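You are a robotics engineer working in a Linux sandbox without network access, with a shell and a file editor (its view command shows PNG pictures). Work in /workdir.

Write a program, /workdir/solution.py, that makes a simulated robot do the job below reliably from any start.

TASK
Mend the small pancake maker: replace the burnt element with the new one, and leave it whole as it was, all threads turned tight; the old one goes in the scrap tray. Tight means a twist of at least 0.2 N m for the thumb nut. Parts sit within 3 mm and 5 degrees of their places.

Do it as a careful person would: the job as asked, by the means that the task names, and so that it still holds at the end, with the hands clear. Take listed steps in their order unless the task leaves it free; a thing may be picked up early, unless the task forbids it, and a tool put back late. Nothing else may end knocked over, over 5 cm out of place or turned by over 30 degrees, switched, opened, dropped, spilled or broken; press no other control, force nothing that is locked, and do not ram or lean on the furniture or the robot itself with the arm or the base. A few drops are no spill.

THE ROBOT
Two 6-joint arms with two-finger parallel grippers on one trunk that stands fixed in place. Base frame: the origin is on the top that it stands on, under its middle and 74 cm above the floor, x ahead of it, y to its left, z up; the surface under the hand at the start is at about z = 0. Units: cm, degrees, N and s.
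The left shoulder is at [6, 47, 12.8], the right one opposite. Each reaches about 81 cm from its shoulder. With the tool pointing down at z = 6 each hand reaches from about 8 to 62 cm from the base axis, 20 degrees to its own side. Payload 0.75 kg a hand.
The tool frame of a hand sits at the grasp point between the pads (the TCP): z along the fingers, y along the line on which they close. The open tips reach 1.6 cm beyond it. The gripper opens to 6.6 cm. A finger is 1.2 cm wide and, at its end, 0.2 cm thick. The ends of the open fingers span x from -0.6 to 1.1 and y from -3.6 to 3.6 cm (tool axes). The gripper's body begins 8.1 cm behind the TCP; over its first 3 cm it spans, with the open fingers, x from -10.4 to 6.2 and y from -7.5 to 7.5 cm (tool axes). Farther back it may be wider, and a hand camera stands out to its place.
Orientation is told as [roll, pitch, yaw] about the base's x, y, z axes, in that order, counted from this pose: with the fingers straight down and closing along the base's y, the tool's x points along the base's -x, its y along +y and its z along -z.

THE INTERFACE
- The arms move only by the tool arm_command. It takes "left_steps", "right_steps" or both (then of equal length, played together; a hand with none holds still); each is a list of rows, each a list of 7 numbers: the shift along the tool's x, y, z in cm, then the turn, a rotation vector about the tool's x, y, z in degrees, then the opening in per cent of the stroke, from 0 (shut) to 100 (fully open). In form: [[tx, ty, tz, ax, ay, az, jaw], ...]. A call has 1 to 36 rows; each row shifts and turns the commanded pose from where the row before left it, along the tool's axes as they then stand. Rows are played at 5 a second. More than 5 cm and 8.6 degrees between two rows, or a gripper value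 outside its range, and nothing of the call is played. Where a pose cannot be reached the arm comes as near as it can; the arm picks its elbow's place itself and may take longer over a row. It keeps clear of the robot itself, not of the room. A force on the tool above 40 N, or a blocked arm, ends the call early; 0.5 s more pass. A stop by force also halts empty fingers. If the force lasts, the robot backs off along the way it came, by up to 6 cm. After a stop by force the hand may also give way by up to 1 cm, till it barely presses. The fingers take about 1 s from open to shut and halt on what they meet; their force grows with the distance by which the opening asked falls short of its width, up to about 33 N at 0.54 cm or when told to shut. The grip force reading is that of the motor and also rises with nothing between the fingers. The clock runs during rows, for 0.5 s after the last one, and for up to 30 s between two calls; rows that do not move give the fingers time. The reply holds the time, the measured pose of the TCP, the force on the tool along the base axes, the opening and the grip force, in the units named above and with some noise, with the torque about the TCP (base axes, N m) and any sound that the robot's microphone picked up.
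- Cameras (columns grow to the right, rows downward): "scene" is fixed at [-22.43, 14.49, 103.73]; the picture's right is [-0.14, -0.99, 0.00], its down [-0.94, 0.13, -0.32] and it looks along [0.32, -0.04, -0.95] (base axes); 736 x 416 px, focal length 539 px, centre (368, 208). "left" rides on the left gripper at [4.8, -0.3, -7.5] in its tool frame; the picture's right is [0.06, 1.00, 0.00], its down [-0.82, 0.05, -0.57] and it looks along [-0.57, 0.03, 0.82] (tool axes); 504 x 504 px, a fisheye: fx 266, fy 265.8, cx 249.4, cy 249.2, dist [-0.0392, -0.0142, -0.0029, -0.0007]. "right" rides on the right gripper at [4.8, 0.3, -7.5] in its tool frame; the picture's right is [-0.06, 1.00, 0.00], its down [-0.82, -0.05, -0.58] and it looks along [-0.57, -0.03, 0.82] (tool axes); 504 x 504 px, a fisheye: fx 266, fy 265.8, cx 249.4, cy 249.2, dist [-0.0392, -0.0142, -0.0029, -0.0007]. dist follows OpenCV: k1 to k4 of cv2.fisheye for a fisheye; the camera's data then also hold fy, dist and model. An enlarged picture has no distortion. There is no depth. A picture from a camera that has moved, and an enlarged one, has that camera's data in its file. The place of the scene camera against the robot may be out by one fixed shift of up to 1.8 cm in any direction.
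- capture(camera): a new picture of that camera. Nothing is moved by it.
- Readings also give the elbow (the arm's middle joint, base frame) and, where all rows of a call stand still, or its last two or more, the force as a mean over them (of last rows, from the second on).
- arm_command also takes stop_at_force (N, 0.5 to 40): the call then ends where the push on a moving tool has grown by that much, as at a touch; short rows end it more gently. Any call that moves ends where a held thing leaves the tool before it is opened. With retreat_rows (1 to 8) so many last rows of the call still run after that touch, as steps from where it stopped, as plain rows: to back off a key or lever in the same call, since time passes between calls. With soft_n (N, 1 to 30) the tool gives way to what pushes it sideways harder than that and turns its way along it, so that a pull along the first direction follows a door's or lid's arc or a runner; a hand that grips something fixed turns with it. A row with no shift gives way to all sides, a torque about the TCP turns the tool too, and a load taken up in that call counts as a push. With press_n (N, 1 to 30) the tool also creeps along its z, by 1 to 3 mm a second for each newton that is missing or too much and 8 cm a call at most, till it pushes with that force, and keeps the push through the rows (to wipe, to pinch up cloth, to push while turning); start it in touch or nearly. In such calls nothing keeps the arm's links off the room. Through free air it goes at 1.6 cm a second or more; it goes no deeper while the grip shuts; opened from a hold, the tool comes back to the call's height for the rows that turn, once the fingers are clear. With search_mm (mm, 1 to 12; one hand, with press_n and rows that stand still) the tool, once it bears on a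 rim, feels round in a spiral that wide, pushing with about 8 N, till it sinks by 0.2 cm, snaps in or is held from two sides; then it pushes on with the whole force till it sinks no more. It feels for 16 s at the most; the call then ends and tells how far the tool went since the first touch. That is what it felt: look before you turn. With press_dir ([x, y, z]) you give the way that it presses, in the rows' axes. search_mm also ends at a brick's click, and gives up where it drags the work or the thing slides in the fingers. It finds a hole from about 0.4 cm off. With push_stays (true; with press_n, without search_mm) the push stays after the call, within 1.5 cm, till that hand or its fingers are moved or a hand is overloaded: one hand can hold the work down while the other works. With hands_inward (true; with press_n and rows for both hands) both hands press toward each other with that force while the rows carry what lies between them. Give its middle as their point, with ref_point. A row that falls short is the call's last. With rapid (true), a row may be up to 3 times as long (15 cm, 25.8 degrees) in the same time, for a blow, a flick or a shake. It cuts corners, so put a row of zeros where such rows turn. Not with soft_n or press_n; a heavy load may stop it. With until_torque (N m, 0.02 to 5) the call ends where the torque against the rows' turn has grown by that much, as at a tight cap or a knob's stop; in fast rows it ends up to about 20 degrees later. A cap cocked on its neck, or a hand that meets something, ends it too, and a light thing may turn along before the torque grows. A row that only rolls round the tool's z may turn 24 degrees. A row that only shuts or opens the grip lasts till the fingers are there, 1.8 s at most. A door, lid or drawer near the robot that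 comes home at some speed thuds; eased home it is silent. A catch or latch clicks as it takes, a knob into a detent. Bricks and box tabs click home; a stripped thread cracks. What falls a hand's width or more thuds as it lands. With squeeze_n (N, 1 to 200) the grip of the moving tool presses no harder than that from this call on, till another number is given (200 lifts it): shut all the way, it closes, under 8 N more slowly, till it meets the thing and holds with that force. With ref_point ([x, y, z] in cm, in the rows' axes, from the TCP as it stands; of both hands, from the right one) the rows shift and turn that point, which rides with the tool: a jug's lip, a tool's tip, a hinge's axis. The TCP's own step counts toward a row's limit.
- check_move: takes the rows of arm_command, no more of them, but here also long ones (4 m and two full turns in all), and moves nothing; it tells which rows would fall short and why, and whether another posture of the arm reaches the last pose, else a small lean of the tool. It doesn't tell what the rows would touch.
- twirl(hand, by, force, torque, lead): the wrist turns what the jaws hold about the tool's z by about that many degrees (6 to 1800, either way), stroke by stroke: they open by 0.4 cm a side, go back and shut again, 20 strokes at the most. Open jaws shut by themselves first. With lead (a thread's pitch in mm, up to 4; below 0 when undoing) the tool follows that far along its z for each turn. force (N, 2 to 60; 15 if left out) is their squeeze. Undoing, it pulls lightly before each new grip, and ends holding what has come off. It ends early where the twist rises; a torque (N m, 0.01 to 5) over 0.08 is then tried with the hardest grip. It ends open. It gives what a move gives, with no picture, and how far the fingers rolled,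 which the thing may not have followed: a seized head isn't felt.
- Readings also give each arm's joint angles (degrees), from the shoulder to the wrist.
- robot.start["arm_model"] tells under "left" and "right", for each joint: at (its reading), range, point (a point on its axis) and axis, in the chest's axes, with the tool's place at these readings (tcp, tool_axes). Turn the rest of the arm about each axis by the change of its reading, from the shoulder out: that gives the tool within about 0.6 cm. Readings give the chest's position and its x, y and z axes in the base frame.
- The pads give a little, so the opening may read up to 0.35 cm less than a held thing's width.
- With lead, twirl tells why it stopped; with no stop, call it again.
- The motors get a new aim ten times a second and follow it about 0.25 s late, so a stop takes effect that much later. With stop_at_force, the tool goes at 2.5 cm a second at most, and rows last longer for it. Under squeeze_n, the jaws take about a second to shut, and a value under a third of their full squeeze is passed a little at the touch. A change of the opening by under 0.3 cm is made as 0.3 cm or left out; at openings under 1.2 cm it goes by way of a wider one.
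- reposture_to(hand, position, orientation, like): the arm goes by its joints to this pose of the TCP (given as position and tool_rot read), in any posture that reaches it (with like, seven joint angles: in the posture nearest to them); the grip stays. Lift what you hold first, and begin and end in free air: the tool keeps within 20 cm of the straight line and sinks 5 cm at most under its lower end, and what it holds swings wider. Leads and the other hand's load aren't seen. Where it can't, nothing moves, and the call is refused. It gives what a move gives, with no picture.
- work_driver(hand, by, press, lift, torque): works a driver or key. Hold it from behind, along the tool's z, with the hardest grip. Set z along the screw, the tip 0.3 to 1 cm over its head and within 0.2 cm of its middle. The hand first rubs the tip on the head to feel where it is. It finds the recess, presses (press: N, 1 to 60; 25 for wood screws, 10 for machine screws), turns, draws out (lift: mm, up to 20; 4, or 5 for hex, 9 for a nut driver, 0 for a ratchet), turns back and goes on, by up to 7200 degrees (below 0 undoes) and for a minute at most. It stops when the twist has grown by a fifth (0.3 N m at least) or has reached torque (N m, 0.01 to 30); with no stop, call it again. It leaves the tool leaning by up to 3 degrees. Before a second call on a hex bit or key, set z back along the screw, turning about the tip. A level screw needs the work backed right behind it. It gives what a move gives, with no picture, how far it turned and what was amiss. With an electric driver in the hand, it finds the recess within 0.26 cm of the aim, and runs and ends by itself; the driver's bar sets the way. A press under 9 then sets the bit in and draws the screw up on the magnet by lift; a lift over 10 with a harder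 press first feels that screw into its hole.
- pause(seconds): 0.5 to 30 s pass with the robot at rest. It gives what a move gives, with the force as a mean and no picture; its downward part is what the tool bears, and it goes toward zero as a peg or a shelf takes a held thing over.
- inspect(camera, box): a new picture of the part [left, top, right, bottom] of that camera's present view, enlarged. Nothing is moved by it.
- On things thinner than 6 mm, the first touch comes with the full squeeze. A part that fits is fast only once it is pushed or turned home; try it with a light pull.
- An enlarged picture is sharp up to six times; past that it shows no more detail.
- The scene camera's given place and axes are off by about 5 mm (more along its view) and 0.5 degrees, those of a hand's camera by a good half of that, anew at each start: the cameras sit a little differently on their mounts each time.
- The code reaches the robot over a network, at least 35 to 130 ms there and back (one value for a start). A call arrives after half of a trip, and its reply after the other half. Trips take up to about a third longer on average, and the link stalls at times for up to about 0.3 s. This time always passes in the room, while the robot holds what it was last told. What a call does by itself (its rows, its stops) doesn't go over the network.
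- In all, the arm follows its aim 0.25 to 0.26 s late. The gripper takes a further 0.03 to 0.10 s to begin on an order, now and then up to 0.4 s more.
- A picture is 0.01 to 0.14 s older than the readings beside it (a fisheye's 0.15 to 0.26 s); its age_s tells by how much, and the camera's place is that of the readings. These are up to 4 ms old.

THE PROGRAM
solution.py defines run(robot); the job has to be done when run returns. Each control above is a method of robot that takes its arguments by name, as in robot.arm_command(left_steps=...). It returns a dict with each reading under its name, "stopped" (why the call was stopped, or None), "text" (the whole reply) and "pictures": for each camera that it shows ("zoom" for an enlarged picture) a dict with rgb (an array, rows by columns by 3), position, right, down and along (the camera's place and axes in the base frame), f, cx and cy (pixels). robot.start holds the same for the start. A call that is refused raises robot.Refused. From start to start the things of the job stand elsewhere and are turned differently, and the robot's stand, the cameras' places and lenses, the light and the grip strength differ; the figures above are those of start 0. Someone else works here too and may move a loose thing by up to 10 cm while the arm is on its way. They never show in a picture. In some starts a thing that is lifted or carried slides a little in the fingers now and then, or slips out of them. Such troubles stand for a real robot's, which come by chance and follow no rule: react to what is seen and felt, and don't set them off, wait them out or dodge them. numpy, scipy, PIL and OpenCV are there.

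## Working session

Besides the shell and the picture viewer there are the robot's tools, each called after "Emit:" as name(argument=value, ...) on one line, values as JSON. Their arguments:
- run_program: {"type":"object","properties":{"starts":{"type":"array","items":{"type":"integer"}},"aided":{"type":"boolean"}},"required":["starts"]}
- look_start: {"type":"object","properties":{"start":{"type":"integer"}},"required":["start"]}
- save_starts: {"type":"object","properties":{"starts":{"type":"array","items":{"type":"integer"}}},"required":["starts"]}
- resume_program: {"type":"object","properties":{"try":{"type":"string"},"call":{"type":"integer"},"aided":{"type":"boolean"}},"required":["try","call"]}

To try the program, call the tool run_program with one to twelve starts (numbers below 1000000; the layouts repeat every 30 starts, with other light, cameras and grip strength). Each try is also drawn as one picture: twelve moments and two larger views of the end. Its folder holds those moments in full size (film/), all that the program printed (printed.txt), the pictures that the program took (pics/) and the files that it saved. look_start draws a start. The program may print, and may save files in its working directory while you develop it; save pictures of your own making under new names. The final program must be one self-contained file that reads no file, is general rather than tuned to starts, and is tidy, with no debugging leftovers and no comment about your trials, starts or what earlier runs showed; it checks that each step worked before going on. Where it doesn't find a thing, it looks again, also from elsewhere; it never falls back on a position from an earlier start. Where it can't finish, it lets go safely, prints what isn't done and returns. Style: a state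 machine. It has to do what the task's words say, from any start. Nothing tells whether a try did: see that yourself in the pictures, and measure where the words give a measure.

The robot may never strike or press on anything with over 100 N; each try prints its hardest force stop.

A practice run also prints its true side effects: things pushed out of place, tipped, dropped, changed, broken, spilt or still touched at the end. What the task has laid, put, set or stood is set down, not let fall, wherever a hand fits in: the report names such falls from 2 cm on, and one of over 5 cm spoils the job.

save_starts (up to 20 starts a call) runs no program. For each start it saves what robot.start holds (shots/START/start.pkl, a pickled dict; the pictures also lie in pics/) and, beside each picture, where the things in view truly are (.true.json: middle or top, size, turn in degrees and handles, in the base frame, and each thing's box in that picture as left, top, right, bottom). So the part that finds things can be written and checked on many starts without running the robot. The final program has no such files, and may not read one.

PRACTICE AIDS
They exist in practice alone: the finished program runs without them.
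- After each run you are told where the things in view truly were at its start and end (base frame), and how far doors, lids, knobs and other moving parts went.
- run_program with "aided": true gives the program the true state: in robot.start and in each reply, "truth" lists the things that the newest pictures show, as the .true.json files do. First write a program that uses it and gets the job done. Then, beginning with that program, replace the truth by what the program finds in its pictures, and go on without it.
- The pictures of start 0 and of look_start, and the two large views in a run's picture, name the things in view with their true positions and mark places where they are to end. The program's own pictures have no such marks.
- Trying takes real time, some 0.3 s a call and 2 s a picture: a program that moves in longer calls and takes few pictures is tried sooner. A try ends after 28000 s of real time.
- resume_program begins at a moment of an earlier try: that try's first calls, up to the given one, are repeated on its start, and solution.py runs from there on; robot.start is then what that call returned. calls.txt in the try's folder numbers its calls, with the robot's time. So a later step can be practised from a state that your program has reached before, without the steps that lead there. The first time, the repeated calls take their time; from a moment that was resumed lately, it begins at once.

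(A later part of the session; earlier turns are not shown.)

```bash
cd /workdir; cat src/p3_arm.py src/p2_parts.py
```

```text
# ---------------------------------------------------------------- the arms

DOWN = np.diag([-1.0, 1.0, -1.0])
STROKE = 6.6
JOINTS = [0, 1, 3, 4, 5, 6]
JOINT_PLAY = np.array([0.09, 0.63, 0.42, 0.22, 0.2, 0.13])
ELBOW_LIMIT = 50.0


class Setback(Exception):
    """A step did not work out; it is taken up again from a fresh look."""


def pointing_down(x, y, z, yaw=0.0, pitch=0.0):
    return frame((x, y, z), turn((0, 0, yaw)) @ turn((0, pitch, 0)) @ DOWN)


def backed_off(tool, distance):
    return tool @ frame((0, 0, -distance))


def raised(pose, height):
    """The pose, lifted to a height if it is below it."""
    return shifted(pose, max(0.0, height - pose[2, 3]) * UP)


class Arm:
    """One arm: its kinematics, its calibration and what it last read."""

    def __init__(self, hand, start):
        model = start["arm_model"][hand]
        chest = frame(start["chest position"], np.transpose(start["chest axes"]))
        self.hand = hand
        self.zero = np.array(model["at"], float)[JOINTS]
        self.limits = np.array(model["range"], float)[JOINTS]
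        self.points = apply(chest, np.array(model["point"])[JOINTS])
        self.axes = unit(np.array(model["axis"])[JOINTS] @ chest[:3, :3].T)
        left, _, right = np.linalg.svd(np.transpose(model["tool_axes"]))
        self.home = chest @ frame(model["tcp"], left @ right)
        self.shoulder = self.points[1]
        self.upper_arm = length(self.points[2] - self.shoulder)
        self.span = self.upper_arm + length(self.points[4] - self.points[2])
        self.offsets, self.shift = np.zeros(6), np.zeros(3)
        self.play, self.jaw = np.zeros(6), 100.0
        self.update(start)
        self.camera = self.given_camera = inverse(self.read_pose) @ camera_pose(start["pictures"][hand])
        self.table_colour = View(start["pictures"][hand], np.eye(4)).table_colour

    def update(self, reply):
        axes = Rotation.from_euler("xyz", reply[self.hand + "_tool_rot"], degrees=True).as_matrix() @ DOWN
        self.read_pose = frame(reply[self.hand + "_position"], axes)
        self.joints = self.inverse_kinematics(self.read_pose, np.array(reply[self.hand + "_joint angles"])[JOINTS])
        self.opening = reply[self.hand + "_opening"]
        self.force = np.array(reply[self.hand + "_ft_force"])
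        self.moment = np.array(reply[self.hand + "_moment"])

    def chain(self, joints):
        """The tool's pose at these joint angles, and a point on each joint's axis with its direction."""
        axes, shift, points, directions = np.eye(3), np.zeros(3), [], []
        for point, axis, angle in zip(self.points, self.axes, joints - self.zero):
            points.append(axes @ point + shift)
            directions.append(axes @ axis)
            axes = axes @ turn(axis * angle)
            shift = points[-1] - axes @ point
        return frame(shift, axes) @ self.home, np.array(points), np.array(directions)

    def inverse_kinematics(self, goal, joints):
        joints = np.array(joints, float)
        for _ in range(30):
            pose, points, directions = self.chain(joints)
            miss = np.r_[goal[:3, 3] - pose[:3, 3], cv2.Rodrigues(goal[:3, :3] @ pose[:3, :3].T)[0].ravel()]
            if np.abs(miss).max() < 1e-4:
                break
            slopes = np.vstack([np.cross(directions, pose[:3, 3] - points).T, directions.T])
            step = np.degrees(np.linalg.lstsq(slopes, miss, rcond=None)[0])
            joints += step * min(1.0, 25 / np.abs(step).max())
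        return joints

    def pose_at(self, joints):
        """Where the tool truly is when the joints read so."""
        return shifted(self.chain(joints + self.offsets)[0], self.shift)

    @property
    def pose(self):
        return self.pose_at(self.joints)

    def wrist(self, tool):
        return (tool @ inverse(self.home) @ np.r_[self.points[4], 1])[:3]

    def stretch(self, tool):
        """By how much the arm is short of being straight at a pose."""
        return self.span - length(self.wrist(tool) - self.shoulder)

    def rough_joints(self, tool):
        """Joint angles with the shoulder's swivel and the wrist's roll about right for a pose."""
        swivel = wrap(heading(self.wrist(tool) - self.shoulder) - heading(self.points[4] - self.shoulder))
        roll = self.zero[5] + (yaw_of(tool) - yaw_of(self.home) - swivel) * np.sign(self.axes[5, 2])
        return np.r_[self.zero[0] + swivel * self.axes[0, 2], self.zero[1:5], wrap(roll)]

    def joints_for(self, tool):
        """The readings at which the tool truly has this pose, with the elbow up."""
        joints = self.inverse_kinematics(shifted(tool, -self.shift), self.rough_joints(tool)) - self.offsets
        return np.r_[joints[:5], wrap(joints[5])]

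    def elbow_out(self, tool):
        """How far the elbow stands out sideways beyond the space over the robot's own base."""
        line = self.wrist(tool) - self.shoulder
        along = (length(line) ** 2 + self.upper_arm ** 2 - (self.span - self.upper_arm) ** 2) / (2 * length(line))
        across = math.sqrt(max(0.0, self.upper_arm ** 2 - along ** 2))
        elbow = self.shoulder + along * unit(line) + across * unit(UP - unit(line) * unit(line)[2])
        return abs(elbow[1]) - ELBOW_LIMIT

    def eased(self, tool):
        """A pose near to this one, in free air, at which the arm is neither folded back nor straight."""
        outward = unit((tool[:3, 3] - self.shoulder) * [1, 1, 0])
        while self.stretch(tool) < 1.5:
            tool = shifted(tool, -0.5 * outward)
        while self.elbow_out(tool) > 0:
            tool = shifted(tool, 0.5 * outward)
        return tool

    def strain(self, tool):
        """A cost for working at a pose: the arm nearly straight or folded, or the wrist near its stop."""
        radius, above = length((tool[:3, 3] - self.shoulder)[:2]), shifted(tool, 3 * UP)
        return (10 * max(0.0, 3.0 - self.stretch(above)) ** 2 + 0.1 * max(0.0, 22 - radius) ** 2
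                + 0.3 * max(0.0, self.elbow_out(above) + 2) ** 2
                + 0.2 * max(0.0, abs(self.rough_joints(tool)[5]) - 150) ** 2 + 0.002 * (180 - tilt_of(tool)) ** 2)

    def between(self, start, end):
        """Poses that the tool passes on its way from one pose to another."""
        first, last = self.joints_for(start), self.joints_for(end)
        return np.array([frame(start[:3, 3] + share * (end - start)[:3, 3], self.pose_at(first + share * (last - first))[:3, :3])
                         for share in np.linspace(0, 1, 13)])

    def trend(self, start, end):
        """How far each joint would go if it kept the pace at which it leaves on a straight line between two postures."""
        first, last = self.chain(start)[0], self.chain(end)[0]
        near = frame(0.9 * first[:3, 3] + 0.1 * last[:3, 3], self.chain(0.9 * start + 0.1 * end)[0][:3, :3])
        return 10 * (self.inverse_kinematics(near, start) - start)

    def path(self, waypoints, pace):
        """Commanded poses along straight lines through the waypoints, making up for the joints' play."""
        def leaning(trend, play):
            return np.where(np.abs(trend) > 0.04, np.sign(trend) * JOINT_PLAY, play)

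        goals = [self.joints_for(waypoint) for waypoint in waypoints]
        joints, play = self.joints, leaning(self.trend(self.joints, goals[0]), self.play)
        poses = [self.chain(joints + self.play)[0], self.chain(joints + play)[0]]
        for goal in goals:
            next_play = leaning(-self.trend(goal, joints), play)
            start, end = joints + play, goal + next_play
            origin, target = poses[-1][:3, 3], self.chain(end)[0][:3, 3]
            sweep = [self.chain(start + (end - start) * share)[0][:3, :3] for share in np.linspace(0, 1, 7)]
            angle = 6 * max(length(turn_of(a.T @ b)) for a, b in zip(sweep, sweep[1:]))
            count = max(1, math.ceil(length(target - origin) / pace), math.ceil(angle / min(8.0, 3 * pace + 1.5)))
            for share in np.arange(1, count + 1) / count:
                poses.append(frame(origin + (target - origin) * share, self.chain(start + (end - start) * share)[0][:3, :3]))
            joints, play = goal, next_play
        return poses, joints, play

    def holds(self, width):
        return self.jaw == 0 and width - 0.75 < self.opening < width + 0.45


class Shot:
    """A hand camera picture with the arm's state when it was taken."""

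    def __init__(self, arm, picture):
        self.arm, self.picture, self.opening = arm, picture, arm.opening
        self.joints = arm.inverse_kinematics(camera_pose(picture) @ inverse(arm.given_camera), arm.joints)

    def view(self):
        tool = self.arm.pose_at(self.joints)
        view = View(self.picture, tool @ self.arm.camera, self.arm.table_colour)
        view.tool = tool
        view.blank_gripper(tool, self.opening)
        return view


class Rig:
    """The robot's two arms and their cameras."""

    def __init__(self, robot):
        self.robot = robot
        self.arms = {hand: Arm(hand, robot.start) for hand in HANDS}
        self.heard = ""

    def call(self, control, **arguments):
        reply = getattr(self.robot, control)(**arguments)
        for arm in self.arms.values():
            arm.update(reply)
        self.heard += "".join(line for line in reply["text"].splitlines() if line.startswith("heard"))
        return reply

    def shoot(self, hand):
        return Shot(self.arms[hand], self.robot.capture(camera=hand)["pictures"][hand])

    def look(self, hand):
        return self.shoot(hand).view()

    def play(self, rows, **options):
        """Plays rows of any number for one hand or both; gives the reason if they were stopped."""
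        count, stopped = max(map(len, rows.values()), default=0), None
        rows = {hand: own + [[0.0] * 6 + own[-1][6:]] * (count - len(own)) for hand, own in rows.items()}
        for first in range(0, count, 36):
            steps = {hand + "_steps": [[float(value) for value in row] for row in own[first:first + 36]]
                     for hand, own in rows.items()}
            reply = self.call("arm_command", **steps, **options)
            stopped = reply["stopped"] or ("out of reach" if "out of reach" in reply["text"] else None)
            if stopped:
                break
        for hand, own in rows.items():
            self.arms[hand].jaw = own[-1][6]
        return stopped

    def go(self, goals, pace=4.0, rest=1, opening=None, **options):
        """Moves hands to poses, or through lists of poses; gives the reason if the move was stopped."""
        rows, plans = {}, {}
        for hand, goal in goals.items():
            arm = self.arms[hand]
            jaw = arm.jaw if opening is None else min(100.0, 100 * opening / STROKE)
            poses, joints, play = arm.path(goal if isinstance(goal, list) else [goal], pace)
            steps = [inverse(a) @ b for a, b in zip(poses, poses[1:])]
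            rows[hand] = [[*step[:3, 3], *turn_of(step[:3, :3]), jaw] for step in steps] + [[0.0] * 6 + [jaw]] * rest
            plans[hand] = (arm.joints, joints + play, play)
        stopped = self.play(rows, **options)
        for hand, (before, command, play) in plans.items():
            arm = self.arms[hand]
            lag = np.clip(command - arm.joints, -JOINT_PLAY, JOINT_PLAY)
            arm.play = np.zeros(6) if stopped else np.where(np.abs(arm.joints - before) > 0.25, play, lag)
        return stopped

    def move(self, goals, pace=4.0, **options):
        """A move through free air."""
        stopped = self.go(goals, pace, **options)
        if stopped:
            raise Setback("a move was stopped: " + stopped)

    def miss(self, hand, goal):
        """How far a hand is from a pose, in cm; a degree counts as a millimetre."""
        difference = inverse(goal) @ self.arms[hand].pose
        return max(length(difference[:3, 3]), 0.1 * length(turn_of(difference[:3, :3])))

    def settle(self, goals, within=0.08, tries=4, pace=1.5, **options):
        """Moves hands to poses and corrects them until they are there."""
        for _ in range(tries):
            self.move(goals, pace, **options)
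            goals = {hand: goal for hand, goal in goals.items() if self.miss(hand, goal) > within}
            if not goals:
                break

    def nudge(self, shifts, **options):
        """Shifts the hands' commanded poses, which changes how hard they press on what they touch."""
        return self.play({hand: [[*shift @ self.arms[hand].pose[:3, :3] / 2, 0, 0, 0, self.arms[hand].jaw]] * 2
                          for hand, shift in shifts.items()}, **options)

    def grip(self, hands, opening, **options):
        self.play({hand: [[0.0] * 6 + [min(100.0, 100 * opening / STROKE)]] * 2 for hand in hands}, **options)

    def calibrate_camera(self, shots):
        """Finds where a hand's camera truly sits, from how it sees the open fingers."""
        arm = shots[0].arm
        views = [View(shot.picture, arm.given_camera, arm.table_colour) for shot in shots]
        found = fit(views, OpenFingers(STROKE), np.eye(4), WIDE[1:])
        if found.good:
            arm.camera = inverse(found.pose) @ arm.given_camera

    def calibrate_arms(self, sightings, guess):
        """Finds the joints' offsets from shots of one part that stands on the table; gives that part's pose."""
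        floor = np.diag(np.array([0.04] * 3 + [0.15] * 3) ** 2)
        seen = [(shot, inverse(shot.arm.pose_at(shot.joints)) @ found.pose @ frame(MAKER.middle),
                 np.linalg.cholesky(np.linalg.inv(np.linalg.inv(found.information) + floor)).T)
                for shot, found in sightings]
        spread = np.r_[np.tile([2.0] * 6 + [0.3] * 3, 2), 100, 100, 100]

        def misses(values):
            for arm, own in zip(self.arms.values(), values[:18].reshape(2, 9)):
                arm.offsets, arm.shift = own[:6].copy(), own[6:].copy()
            standing = flat(guess[0, 3] + values[18], guess[1, 3] + values[19], MAKER.middle[2], yaw_of(guess) + values[20])
            gaps = [(inverse(shot.arm.pose_at(shot.joints) @ relative) @ standing, weight) for shot, relative, weight in seen]
            return np.concatenate([weight @ np.r_[gap[:3, 3], turn_of(gap[:3, :3])] for gap, weight in gaps] + [values / spread])

        values = least_squares(misses, np.zeros(21), loss="soft_l1", f_scale=2.0).x
        misses(values)
        return flat(guess[0, 3] + values[18], guess[1, 3] + values[19], 0, yaw_of(guess) + values[20])


# ---------------------------------------------------------------- the parts
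# Each is modelled where it sits in the whole maker: z from the table, studs along y, the front panel toward -x.

SIDE = {"left": 1, "right": -1}
STUD_Y, STUD_TOP, RIM, PLATE_TOP = 10.4, 5.8, 4.48, 4.9
HANDLE_Y, HANDLE_BOTTOM = 14.4, 3.3
SOCKET_TOP, PIN_TIP, RING_Z = 2.7, 1.5, 4.07
NUT_HEIGHT, NUT_WIDTH, BLOCK_WIDTH, HANDLE_WIDTH = 2.2, 2.55, 4.2, 2.4
TRAY_FLOOR = 0.4

HOUSING = [Drum("red", 0, 0, 8.6, (1.35, RIM), bore=7.78), Drum("", 0, 0, 7.78, (0, 1.35)),
           Box("dark", -8.9, 0, (1.4, 6.0), (1.45, 3.9), 0.3), Box("dark", 8.8, 0, (0.9, 2.8), (0.8, 3.0), 0.1),
           *[Box("red", 0, side * 10.0, (3.0, 3.3), (2.8, RIM), 0.05) for side in (1, -1)]]
STUDS = [Drum("grey", 0, side * STUD_Y, 0.3, (RIM, STUD_TOP), step=0.3) for side in (1, -1)]
SOCKET = [Box("", 0, 0, (2.8, 4.6), (1.35, SOCKET_TOP)),
          *[Drum("dark", 0, side * 1.2, 0.29, (SOCKET_TOP - 0.3, SOCKET_TOP + 0.02)) for side in (1, -1)]]
LID = [Drum("dark", 0, 0, 8.6, (RIM, PLATE_TOP)), Strap("dark", (2.8, 27.4), (RIM, PLATE_TOP), [(0, STUD_Y), (0, -STUD_Y)], 0.39),
       *[Box("dark", 0, side * HANDLE_Y, (4.4, HANDLE_WIDTH), (HANDLE_BOTTOM, 5.13), 0.35) for side in (1, -1)]]


def knob(y, seat):
    top = seat + NUT_HEIGHT
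    return [Drum("pale", 0, y, 1.24, (seat + 0.55, top), step=0.25), Drum("dark", 0, y, 0.31, (top - 0.3, top + 0.02))]


def lying(block_height, tip=(0, 0, 0)):
    """An element's pose with the middle of its block at some height over the origin, tipped by a turn."""
    return frame((0, 0, block_height), turn(tip)) @ frame((0, 0, -3.6))


def element(name, tube_look, tube_radius, block_look, blob_look):
    leg = np.array([[1.1, 1.2, RING_Z], [4.64, 1.2, RING_Z], [5.09, 1.75, RING_Z]])
    path = np.r_[leg, arc(0, 0, RING_Z, 5.6, 25.5, 334.5), leg[::-1] * [1, -1, 1]]
    solids = [Tube(tube_look, path, tube_radius), Box(block_look, 0, 0, (2.2, BLOCK_WIDTH), (2.75, 4.42), 0.22, 0.2)]
    rests = [ON_ITS_PINS, lying(2.6)] + [lying(2.3, (angle * x, angle * y, 0)) for angle in (10, 20)
                                         for x, y in ((1, 0), (-1, 0), (0, 1), (0, -1))]
    return Part(name, solids, (0, 0, 3.6), (blob_look, 1.2, 2.6), rests, (2, 2, 1, 12, 12, 15), 70)


ON_ITS_PINS = lying(1.98, (0, 22, 0))
PLATE_RESTS = [frame((0, 0, -HANDLE_BOTTOM)), np.eye(4)] + [frame((0, 0, 3), turn((tip, 0, 0))) @ frame((0, 0, -RIM)) for tip in (9, -9)]
MAKER = Part("the maker", HOUSING + LID + knob(STUD_Y, PLATE_TOP) + knob(-STUD_Y, PLATE_TOP), (0, 0, RIM),
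             ("dark", 8.0, PLATE_TOP), least=90)
LIDDED = Part("the maker", HOUSING + LID + STUDS, (0, 0, RIM), ("dark", 8.0, PLATE_TOP), least=60)
BASE = Part("the open maker", HOUSING + STUDS + SOCKET, (0, 0, RIM), ("grey", 7.0, 3.0), least=60)
PLATE = Part("the plate", LID, (0, 0, RIM), ("dark", 8.0, 3.0), PLATE_RESTS, (2, 2, 1, 6, 3, 6), 40, 0.6, True)
PLATE_HELD = Part(PLATE.name, LID, (2, HANDLE_Y, 4.2), faint=True)
NUT = Part("a thumb nut", knob(0, 0), (0, 0, 1.4), ("pale", 1.1, 1.8), slack=(2, 2, 0.3, 2, 2, 0.01), least=22)
STUD = Part("a stud", [Drum("pale", 0, 0, 0.29, (0, STUD_TOP - PLATE_TOP - 0.04), step=0.15)], (0, 0, 0.5), least=8)
OLD = element("the burnt element", "dark", 0.34, "brown", "brown")
NEW = element("the new element", "grey", 0.28, "grey", "pale")
NEW_INSIDE = Part(NEW.name, NEW.solids, NEW.middle, least=60, share=0.5, faint=True)
TRAY = Part("the scrap tray", [Box("yellow", 0, 0, (15.8, 16.8), (0, 3.6), 0.5, 0.6)], (0, 0, 2), ("yellow", 7.5, 2.0))
```

```bash
cd /workdir; cat src/p1_view.py src/p4_room.py; cat show.sh; ls runs | tail -8
```

```text
# ---------------------------------------------------------------- pictures

# One finger's outline as its camera sees it, in the tool's axes with the jaws shut: back edge, tip, inner edge.
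FINGER = np.array([[1.54, 1.33, -1.5], [0.92, -0.06, 1.6], [-0.09, -0.06, 1.6], [-1.36, 0.23, -2.5]])
FINGER_SHADOW = np.array([[2.0, 12, -1.5], [-9, 12, -6], [-9, -4, -6], [-3.2, -4, -6.5], [-2.6, 0.4, -6]])

GRID_STEP = 0.5
GRID = np.stack(np.meshgrid(np.arange(-25, 65, GRID_STEP), np.arange(-60, 70, GRID_STEP), indexing="ij"), axis=-1)


def camera_pose(shot):
    left, _, right = np.linalg.svd(np.column_stack([shot["right"], shot["down"], shot["along"]]))
    return frame(shot["position"], left @ right)


class View:
    """One hand camera picture, with its lens, its place and maps of what each pixel looks like."""

    def __init__(self, shot, pose, table_colour=None):
        self.pose = pose
        self.focal = np.array([shot["f"], shot.get("fy", shot["f"])])
        self.centre = np.array([shot["cx"], shot["cy"]])
        self.lens = shot["dist"] if shot.get("model") == "fisheye" else None
        self.rgb = cv2.GaussianBlur(shot["rgb"].astype(np.float32), (0, 0), 0.7) + 6
        self.valid = np.ones(self.rgb.shape[:2], np.uint8)
        if self.lens is not None:
            rows, cols = np.indices(self.valid.shape)
            self.valid[np.hypot(cols - self.centre[0], rows - self.centre[1]) > 0.98 * shot["f"]] = 0
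        self.valid[:3] = self.valid[-3:] = self.valid[:, :3] = self.valid[:, -3:] = 0
        self.table_colour = self.commonest_green() if table_colour is None else table_colour
        self.maps = self.classify()

    def commonest_green(self):
        """The table's colour, which serves as the white balance."""
        rgb = self.rgb[self.valid > 0][::5]
        rgb = rgb[(rgb[:, 1] > 70) & (rgb.max(axis=1) < 245)]
        chroma = np.log(rgb[:, [0, 2]] / rgb[:, [1]])
        green = (chroma.sum(axis=1) < -0.2) & (chroma[:, 0] < 0.12) & (chroma[:, 1] > -0.5)
        near = np.abs(chroma - np.median(chroma[green], axis=0)).max(axis=1) < 0.06
        return np.median(rgb[near], axis=0)

    def classify(self):
        ratio = self.rgb / self.table_colour.astype(np.float32)
        warm, blue = np.log(ratio[..., 0] / ratio[..., 1]), np.log(ratio[..., 2] / ratio[..., 1])
        light = ratio.mean(axis=2)
        table = ramp(np.abs(warm), 0.14, 0.05) * ramp(light, 0.3, 0.45)
        sure = (table > 0.9) & (self.valid > 0)
        if sure.sum() > 3000:
            light /= np.median(light[sure])
        grey = ramp(warm, 0.04, 0.15) * ramp(warm, 0.38, 0.27) * ramp(blue, -0.12, -0.02)
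        red = ramp(warm, 0.28, 0.6) * ramp(blue, -0.2, -0.08)
        dark = np.maximum(grey * ramp(light, 1.1, 0.7), ramp(light, 0.45, 0.3) * (1 - red))
        return {"table": table, "grey": grey, "red": red, "dark": dark * (1 - 0.4 * ramp(light, 0.35, 0.7)),
                "brown": ramp(warm, 0.19, 0.27) * ramp(warm, 0.5, 0.4) * ramp(blue, -0.22, -0.14) * ramp(light, 1.1, 0.8),
                "yellow": ramp(blue, -0.45, -0.7) * ramp(warm, 0.15, 0.3),
                "card": ramp(blue, -0.14, -0.22) * ramp(warm, 0.3, 0.42) * ramp(light, 0.3, 0.45),
                "pale": np.maximum(grey * ramp(light, 0.5, 0.95), ramp(light, 1.35, 1.6) * ramp(blue, -0.2, -0.1))}

    def blank_gripper(self, tool, opening):
        hidden = np.zeros_like(self.valid)
        corners = np.r_[FINGER[::-1], FINGER_SHADOW, FINGER[-1:]] + [0, opening / 2, 0]
        for side in (1, -1):
            border = apply(tool, along_path(corners * [1, side, 1], 0.15)[0])
            cv2.fillPoly(hidden, [self.project(border).round().astype(np.int32)], 1)
        self.valid[cv2.dilate(hidden, np.ones((5, 5), np.uint8)) > 0] = 0

    def project(self, points):
        points = apply(inverse(self.pose), points)
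        if self.lens is None:
            return points[..., :2] / np.maximum(points[..., 2:], 1e-3) * self.focal + self.centre
        radius = np.hypot(points[..., 0], points[..., 1]) + 1e-9
        angle = np.minimum(np.arctan2(radius, points[..., 2]), 1.5)
        bent = angle * (1 + sum(k * angle ** (2 * i + 2) for i, k in enumerate(self.lens)))
        return points[..., :2] * (bent / radius)[..., None] * self.focal + self.centre

    @staticmethod
    def read(image, pixels):
        """The picture's or a map's values at an array of pixels; zero outside."""
        grid = np.ascontiguousarray(pixels.reshape(-1, pixels.shape[-2], 2), np.float32)
        values = cv2.remap(image, grid, None, cv2.INTER_LINEAR)
        return values.reshape(pixels.shape[:-1] + image.shape[2:])

    def from_above(self, look, height):
        """A map laid on the table's grid at some height, and which cells are in good view."""
        points = np.dstack([GRID, np.full(GRID.shape[:2], height)])
        pixels = self.project(points)
        steep = unit(self.pose[:3, 3] - points)[..., 2] > 0.4
        return self.read(self.maps[look], pixels), (self.read(self.valid, pixels) > 0) & steep


# ---------------------------------------------------------------- solids, of which the models are made

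def along_path(corners, step):
    """Evenly spread points on a path of straight pieces, and the path's direction at each."""
    corners = np.asarray(corners, float)
    ends = np.r_[0, np.cumsum(np.linalg.norm(np.diff(corners, axis=0), axis=1))]
    count = max(1, round(ends[-1] / step))
    places = (np.arange(count) + 0.5) * ends[-1] / count
    points = np.column_stack([np.interp(places, ends, corners[:, i]) for i in range(3)])
    return points, unit(np.diff(corners, axis=0))[np.searchsorted(ends, places) - 1]


def arc(x, y, z, radius, start=0.0, end=360.0):
    angles = np.radians(np.linspace(start, end, 73))
    return np.column_stack([x + radius * np.cos(angles), y + radius * np.sin(angles), np.full(73, z)])


def slab(eye, rays, low, high):
    """Where rays enter and leave the space between two values, axis by axis."""
    rays = np.where(np.abs(rays) < 1e-9, 1e-9, rays)
    first, second = (low - eye) / rays, (high - eye) / rays
    return np.minimum(first, second), np.maximum(first, second)


class Box:
    def __init__(self, look, x, y, size, heights, fillet=0.0, step=0.35):
        self.look, self.fillet = look, fillet
        self.low = np.array([x - size[0] / 2, y - size[1] / 2, heights[0]]) + fillet
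        self.high = np.array([x + size[0] / 2, y + size[1] / 2, heights[1]]) - fillet
        ends = np.array([self.low, self.high])
        corners = [(i, j, k) for i in (0, 1) for j in (0, 1) for k in (0, 1)]
        self.lines = [along_path([ends[a, (0, 1, 2)], ends[b, (0, 1, 2)]], step) for a in corners for b in corners
                      if a < b and np.abs(np.subtract(a, b)).sum() == 1]

    def edges(self, eye):
        return self.lines

    def hit(self, eye, rays, core):
        inset = 0.01 if core else -self.fillet
        enter, leave = slab(eye, rays, self.low + inset, self.high - inset)
        enter, leave = enter.max(axis=1), leave.min(axis=1)
        return np.where((enter < leave) & (enter > 0), enter, np.inf)


class Drum:
    """An upright cylinder, hollow if it has a bore."""

    def __init__(self, look, x, y, radius, heights, bore=0.0, step=0.5):
        self.look, self.fillet, self.step = look, 0.0, step
        self.middle, self.radius, self.heights, self.bore = np.array([x, y]), radius, heights, bore
        self.lines = [along_path(arc(x, y, z, r), min(step, r / 2)) for z in heights for r in (radius, bore) if r]

    def edges(self, eye):
        toward = eye[:2] - self.middle
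        spread = math.acos(min(1.0, self.radius / (length(toward) + 1e-9)))
        angles = math.atan2(toward[1], toward[0]) + np.array([-spread, spread])
        feet = self.middle + self.radius * np.column_stack([np.cos(angles), np.sin(angles)])
        return self.lines + [along_path([[*foot, z] for z in self.heights], self.step) for foot in feet]

    def within(self, eye, rays, radius):
        offset = eye[:2] - self.middle
        square = (rays[:, :2] ** 2).sum(axis=1) + 1e-12
        middle = -(rays[:, :2] @ offset) / square
        reach = middle ** 2 - (offset @ offset - radius ** 2) / square
        half = np.sign(reach) * np.sqrt(np.abs(reach))
        return middle - half, middle + half

    def hit(self, eye, rays, core):
        top, bottom = slab(eye[2], rays[:, 2], self.heights[0] + 0.01, self.heights[1] - 0.01)
        enter, leave = self.within(eye, rays, self.radius - 0.015)
        enter, leave = np.maximum(enter, top), np.minimum(leave, bottom)
        if self.bore:
            near, far = self.within(eye, rays, self.bore + 0.015)
            enter = np.where((near < enter) & (enter < far), far, enter)
        return np.where((enter < leave) & (enter > 0), enter, np.inf)


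class Strap(Box):
    """A flat box with upright holes through it."""

    def __init__(self, look, size, heights, holes, radius):
        super().__init__(look, 0, 0, size, heights, step=0.25)
        self.holes = [Drum(look, x, y, radius, heights, step=0.2) for x, y in holes]
        self.lines += [line for hole in self.holes for line in hole.lines]

    def hit(self, eye, rays, core):
        depth = super().hit(eye, rays, core)
        top, bottom = slab(eye[2], rays[:, 2], self.low[2] + 0.01, self.high[2] - 0.01)
        for hole in self.holes:
            near, far = hole.within(eye, rays, hole.radius + 0.015)
            depth = np.where((near < top) & (top < far), np.where(far < bottom, far, np.inf), depth)
        return depth


class Tube:
    def __init__(self, look, path, radius, step=0.4):
        self.look, self.fillet = look, radius
        self.lines = [along_path(path, step)]

    def edges(self, eye):
        return self.lines

    def hit(self, eye, rays, core):
        offsets = self.lines[0][0] - eye
        depth = rays @ offsets.T
        inside = (offsets ** 2).sum(axis=1) - depth ** 2 < (1.2 * self.fillet) ** 2
        return np.where(inside, depth + 2 * self.fillet * core, np.inf).min(axis=1)


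def first_hit(bodies, eye, rays, core=False):
    """How far each ray gets, and the look of what it meets; bodies are pairs of solids and a pose."""
    depths, looks = [np.full(len(rays), 1e6)], [""]
    for solids, pose in bodies:
        local_eye, local_rays = apply(inverse(pose), eye), rays @ pose[:3, :3]
        depths += [solid.hit(local_eye, local_rays, core) for solid in solids]
        looks += [solid.look for solid in solids]
    return np.min(depths, axis=0), np.array(looks)[np.argmin(depths, axis=0)]


class Part:
    """A rigid thing made of solids; those without a look only hide what is behind them.

    blob (look, radius, point) is the patch by which it is spotted, rests are the ways it may lie.
    """

    def __init__(self, name, solids, middle, blob=None, rests=(np.eye(4),), slack=(2, 2, 0.4, 1, 1, 6), least=40, share=0.55,
                 faint=False):
        self.name, self.solids, self.middle = name, solids, np.array(middle, float)
        self.blob, self.rests, self.slack = blob, rests, slack
        self.least, self.share, self.faint = least, share, faint

    def outline(self, eye, others=()):
        """The edges seen from a point: places, outward directions and looks, all in the part's own axes."""
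        pieces = [(*line, solid) for solid in self.solids if solid.look for line in solid.edges(eye)]
        points, tangents = (np.vstack([piece[i] for piece in pieces] * 2) for i in (0, 1))
        looks = np.array([piece[2].look for piece in pieces for _ in piece[0]] * 2)
        fillets = np.array([piece[2].fillet for piece in pieces for _ in piece[0]] * 2)[:, None]
        tangents[len(points) // 2:] *= -1
        outward = unit(np.cross(tangents, points - eye))
        distance = np.linalg.norm(points - eye, axis=1)
        bodies = [(self.solids, np.eye(4)), *others]
        margin = 0.008 * distance[:, None]
        seen = first_hit(bodies, eye, unit(points - eye), core=True)[0] > distance - 0.05
        seen &= first_hit(bodies, eye, unit(points - 0.5 * margin * outward - eye))[1] == looks
        depth, beyond = first_hit(bodies, eye, unit(points + (1.42 * fillets + margin) * outward - eye))
        seen &= (beyond != looks) & (depth > distance - 1.0)
        return (points + fillets * outward)[seen], outward[seen], looks[seen]


class OpenFingers:
    """The outline of both open fingers, in the tool's axes."""
    middle, slack, least, share, faint = np.array([4.8, 0, -7.5]), (0.3,) * 6, 30, 0.4, False

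    def __init__(self, opening):
        self.paths = [along_path((FINGER + [0, opening / 2, 0]) * [1, side, 1], 0.2) for side in (1, -1)]

    def outline(self, eye, others=()):
        points = np.vstack([path for path, _ in self.paths])
        tangents = np.vstack([self.paths[0][1], -self.paths[1][1]])
        return points, unit(np.cross(points - eye, tangents)), np.array(["dark"] * len(points))


# ---------------------------------------------------------------- finding parts in pictures

WIDE, NEAR, CLOSE = (24, 16, 11, 7, 4, 2.5), (12, 8, 5, 3, 2.5), (6, 4, 2.5)


def find_edges(view, pixels, normals, looks, reach, faint):
    """For each point the offset along its normal at which its look ends, and how clearly it does.

    With faint, a step in brightness counts a little even where the look goes on.
    """
    offsets = np.arange(-reach - 2, reach + 2.1, 0.5)
    lines = pixels[:, None] + offsets[:, None] * normals[:, None]
    share = np.zeros(lines.shape[:2], np.float32)
    for look in set(looks):
        share[looks == look] = view.read(view.maps[look], lines[looks == look])
    colours = view.read(view.rgb, lines)
    usable = view.read(view.valid, lines) > 0
    slope = np.linalg.norm(colours[:, 5:-3] - colours[:, 3:-5], axis=2)
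    step = faint * share[:, :-8] * ramp(slope / colours[:, 4:-4].sum(axis=2).clip(100), 0.005, 0.03)
    drop = np.maximum(share[:, :-8] - share[:, 8:], 0.4 * step) * usable[:, :-8] * usable[:, 8:]
    score = drop * np.sqrt(slope) * (1 - 0.5 * (offsets[4:-4] / reach) ** 2)
    best = np.clip(score.argmax(axis=1), 2, score.shape[1] - 3)
    rows = np.arange(len(best))[:, None]
    window = best[:, None] + np.arange(-2, 3)
    weights = slope[rows, window] ** 3 + 1e-6
    found = (offsets[4:-4][window] * weights).sum(axis=1) / weights.sum(axis=1)
    return found, drop[rows[:, 0], best], usable[:, len(offsets) // 2]


class Fit:
    """A fitted pose, with the share and the number of outline points matched and the pose's uncertainty."""

    def __init__(self, part, pose, share=0.0, count=0, information=None):
        self.pose, self.share, self.count, self.information = pose, share, count, information
        self.good = share > part.share and count >= part.least
        self.merit = share * share * count


def fit(views, part, guess, reaches=NEAR, slack=None, others=()):
    """Moves a part from a guessed pose until its outline lies on the edges in the pictures.

    slack holds how far the guess may be off: three shifts and three turns in the part's own axes.
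    """
    slack, change = np.asarray(part.slack if slack is None else slack, float), np.zeros(6)
    pivot = frame(part.middle)

    def posed(values):
        return guess @ pivot @ frame(values[:3], turn(values[3:])) @ inverse(pivot)

    def misses(values):
        at = posed(values)
        return np.concatenate([((v.project(apply(at, p)) - q) * n).sum(axis=1) for v, p, q, n, _ in matches])

    for reach in reaches:
        matches, in_view, pose = [], 0, posed(change)
        nearby = [(other.solids, inverse(pose) @ place) for other, place in others]
        for view in views:
            points, outward, looks = part.outline(apply(inverse(pose), view.pose[:3, 3]), nearby)
            if len(points):
                pixels = view.project(apply(pose, points))
                normals = unit(view.project(apply(pose, points + 0.02 * outward)) - pixels)
                found, clarity, usable = find_edges(view, pixels, normals, looks, reach, part.faint and reach < 7)
                clear = clarity > 0.2
                in_view += usable.sum()
                matches.append((view, points[clear], (pixels + found[:, None] * normals)[clear], normals[clear],
                                ramp(clarity[clear], 0, 0.6)))
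        if sum(len(match[1]) for match in matches) < 8:
            return Fit(part, pose)
        clarity = np.concatenate([match[4] for match in matches])
        miss = misses(change)
        slopes = np.column_stack([(misses(change + 0.01 * axis) - miss) / 0.01 for axis in np.eye(6)])
        step = np.zeros(6)
        for scale in np.geomspace(reach, max(0.8, reach / 5), 6):
            weights = clarity / (1 + ((miss + slopes @ step) / scale) ** 2) ** 2 / max(1.5, reach / 2) ** 2
            information = slopes.T @ (weights[:, None] * slopes) + np.diag(slack ** -2)
            step = -np.linalg.solve(information, slopes.T @ (weights * miss) + change / slack ** 2)
        change = change + step
    count = int((np.abs(miss + slopes @ step) < 1.5).sum())
    return Fit(part, posed(change), count / in_view, count, information)


def blobs(view, look, radius, height, region, most=4):
    """The middles of the patches of a look and a size that stand out from their surroundings."""
    values, seen = view.from_above(look, height)
    span = int(1.6 * radius / GRID_STEP) + 4
    distance = np.hypot(*np.mgrid[-span:span + 1, -span:span + 1]) * GRID_STEP
    means = []
    for mask in (distance <= radius, (distance > 1.2 * radius + 0.8) & (distance <= 1.5 * radius + 1.8)):
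        kernel = (mask / mask.sum()).astype(np.float32)
        cover = cv2.filter2D(seen.astype(np.float32), -1, kernel)
        means.append(cv2.filter2D(values * seen, -1, kernel) / np.maximum(cover, 0.6))
    contrast, middles = (means[0] - means[1]) * region, []
    while len(middles) < most and contrast.max() > 0.2:
        middles.append(GRID[np.unravel_index(contrast.argmax(), contrast.shape)])
        contrast[np.linalg.norm(GRID - middles[-1], axis=2) < radius + 2] = 0
    return middles


def around(pose, radius):
    """The cells of the table's grid near a pose."""
    return np.linalg.norm(GRID - pose[:2, 3], axis=2) < radius


def search(view, part, region=True, slack=None):
    """Looks for a part anywhere in a region of the table; gives the best fit, or None."""
    look, radius, height = part.blob
    points, outward, looks = part.outline(part.middle + 40 * UP)
    probes = np.stack([points - 0.3 * outward, points + 0.8 * outward])[:, ::2]
    maps = {name: cv2.GaussianBlur(view.maps[name] * view.valid, (0, 0), 2.0) for name in set(looks)}
    nudges = [(0, 0), (0.5, 0), (-0.5, 0), (0, 0.5), (0, -0.5)]
    fits = []
    for middle in blobs(view, look, radius, height, region):
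        poses = np.array([flat(*(middle + nudge), 0, yaw) @ rest
                          for rest in part.rests for yaw in range(0, 360, 12) for nudge in nudges])
        pixels = view.project(np.einsum("nij,spj->nspi", poses[:, :3, :3], probes) + poses[:, None, None, :3, 3])
        score = np.zeros(len(poses))
        for name, image in maps.items():
            values = view.read(image, pixels[:, :, looks[::2] == name])
            score += (values[:, 0] - values[:, 1]).sum(axis=1)
        for _ in range(3):
            best = poses[score.argmax()]
            fits.append(fit([view], part, best, WIDE[1:], slack))
            score[np.einsum("nij,ij->n", poses[:, :3, :3], best[:3, :3]) > 2.8] = -np.inf
    return max((found for found in fits if found.good), key=lambda found: found.merit, default=None)


# ---------------------------------------------------------------- the room

BODY_HEIGHT = 10.0
GRIPPER_BODY = np.array([[5.5, 0, -9, 2.5], [0, 6, -9.5, 2.2], [0, -6, -9.5, 2.2], [-8.5, 0, -10, 2.2], [0, 0, -10, 4]])
PLATE_AREA = np.array([[0, 0, 0, 8.6]] + [[x, side * y, 0, 1.7] for side in (1, -1)
                                          for x, y in ((0, 10), (0, 12), (-1, HANDLE_Y), (1, HANDLE_Y))])
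MAKER_AREA = np.r_[PLATE_AREA, [[-8, 2, 0, 2], [-8, -2, 0, 2], [8, 0, 0, 1.8]]]
ELEMENT_AREA = np.array([[0, 0, 3.6, 6.0]])
NUT_AREA = np.array([[0, 0, 0, 2.6]])
TRAY_AREA = np.array([[x, y, 0, 3.5] for x in (-5.2, 0, 5.2) for y in (-5.6, 0, 5.6)])


def discs(area, poses):
    """The discs (x, y, radius) that an area of balls covers on the table, at a pose or at each of many."""
    middles = area[:, :3] @ np.swapaxes(poses[..., :2, :3], -1, -2) + poses[..., None, :2, 3]
    return np.concatenate([middles, np.broadcast_to(area[:, 3:], middles.shape[:-1] + (1,))], axis=-1)


def gap_between(own, others):
    distance = np.linalg.norm(own[..., None, :2] - others[:, :2], axis=-1)
    return (distance - own[..., None, 2] - others[:, 2]).min(axis=(-1, -2))


class Room:
    """What the pictures have shown to be free: the table's top, and the air over the low things."""

    def __init__(self, views, low):
        table = self.seen_free(views, 0.0, ["table"])
        air = self.seen_free(views, BODY_HEIGHT, ["table", "yellow", "card"]) | table | low
        self.table, self.air = self.distances(table), self.distances(air)

    @staticmethod
    def seen_free(views, height, looks):
        free = np.zeros(GRID.shape[:2], np.uint8)
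        for view in views:
            layers = [view.from_above(look, height) for look in looks]
            shown = (sum(values for values, _ in layers) > 0.6) & layers[0][1]
            free |= cv2.morphologyEx(shown.astype(np.uint8), cv2.MORPH_OPEN, np.ones((5, 5), np.uint8))
        return cv2.morphologyEx(free, cv2.MORPH_CLOSE, np.ones((3, 3), np.uint8))

    @staticmethod
    def distances(free):
        """For each cell the distance to the nearest one that is not free; negative inside those."""
        free[[0, -1]] = free[:, [0, -1]] = 0
        return GRID_STEP * (cv2.distanceTransform(free, cv2.DIST_L2, 5) - cv2.distanceTransform(1 - free, cv2.DIST_L2, 5))

    @staticmethod
    def gap(distances, own):
        cells = np.clip(np.round((own[..., :2] - GRID[0, 0]) / GRID_STEP).astype(int), 0, np.array(GRID.shape[:2]) - 1)
        return (distances[cells[..., 0], cells[..., 1]] - own[..., 2]).min(axis=-1)

    def space(self, area, poses, taken):
        """How much room is left round an area set on the table, where the discs in taken are not free either."""
        own = discs(area, poses)
        return np.minimum(self.gap(self.table, own), gap_between(own, taken))

    def crowding(self, area, poses):
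        """A cost for coming near to tall things."""
        return np.maximum(0.0, 1.5 - self.gap(self.air, discs(area, poses))) ** 2
#!/bin/bash
# usage: show.sh RUNPREFIX [grep pattern] [max lines] [width]
for d in /workdir/runs/$1*/; do echo "# $(basename $d)"; grep -E "${2:-.}" $d/log.txt | cut -c1-${4:-170} | head -${3:-70}; done
046_start100
046_start101
046_start102
046_start103
047_start100
047_start101
047_start102
047_start103
```

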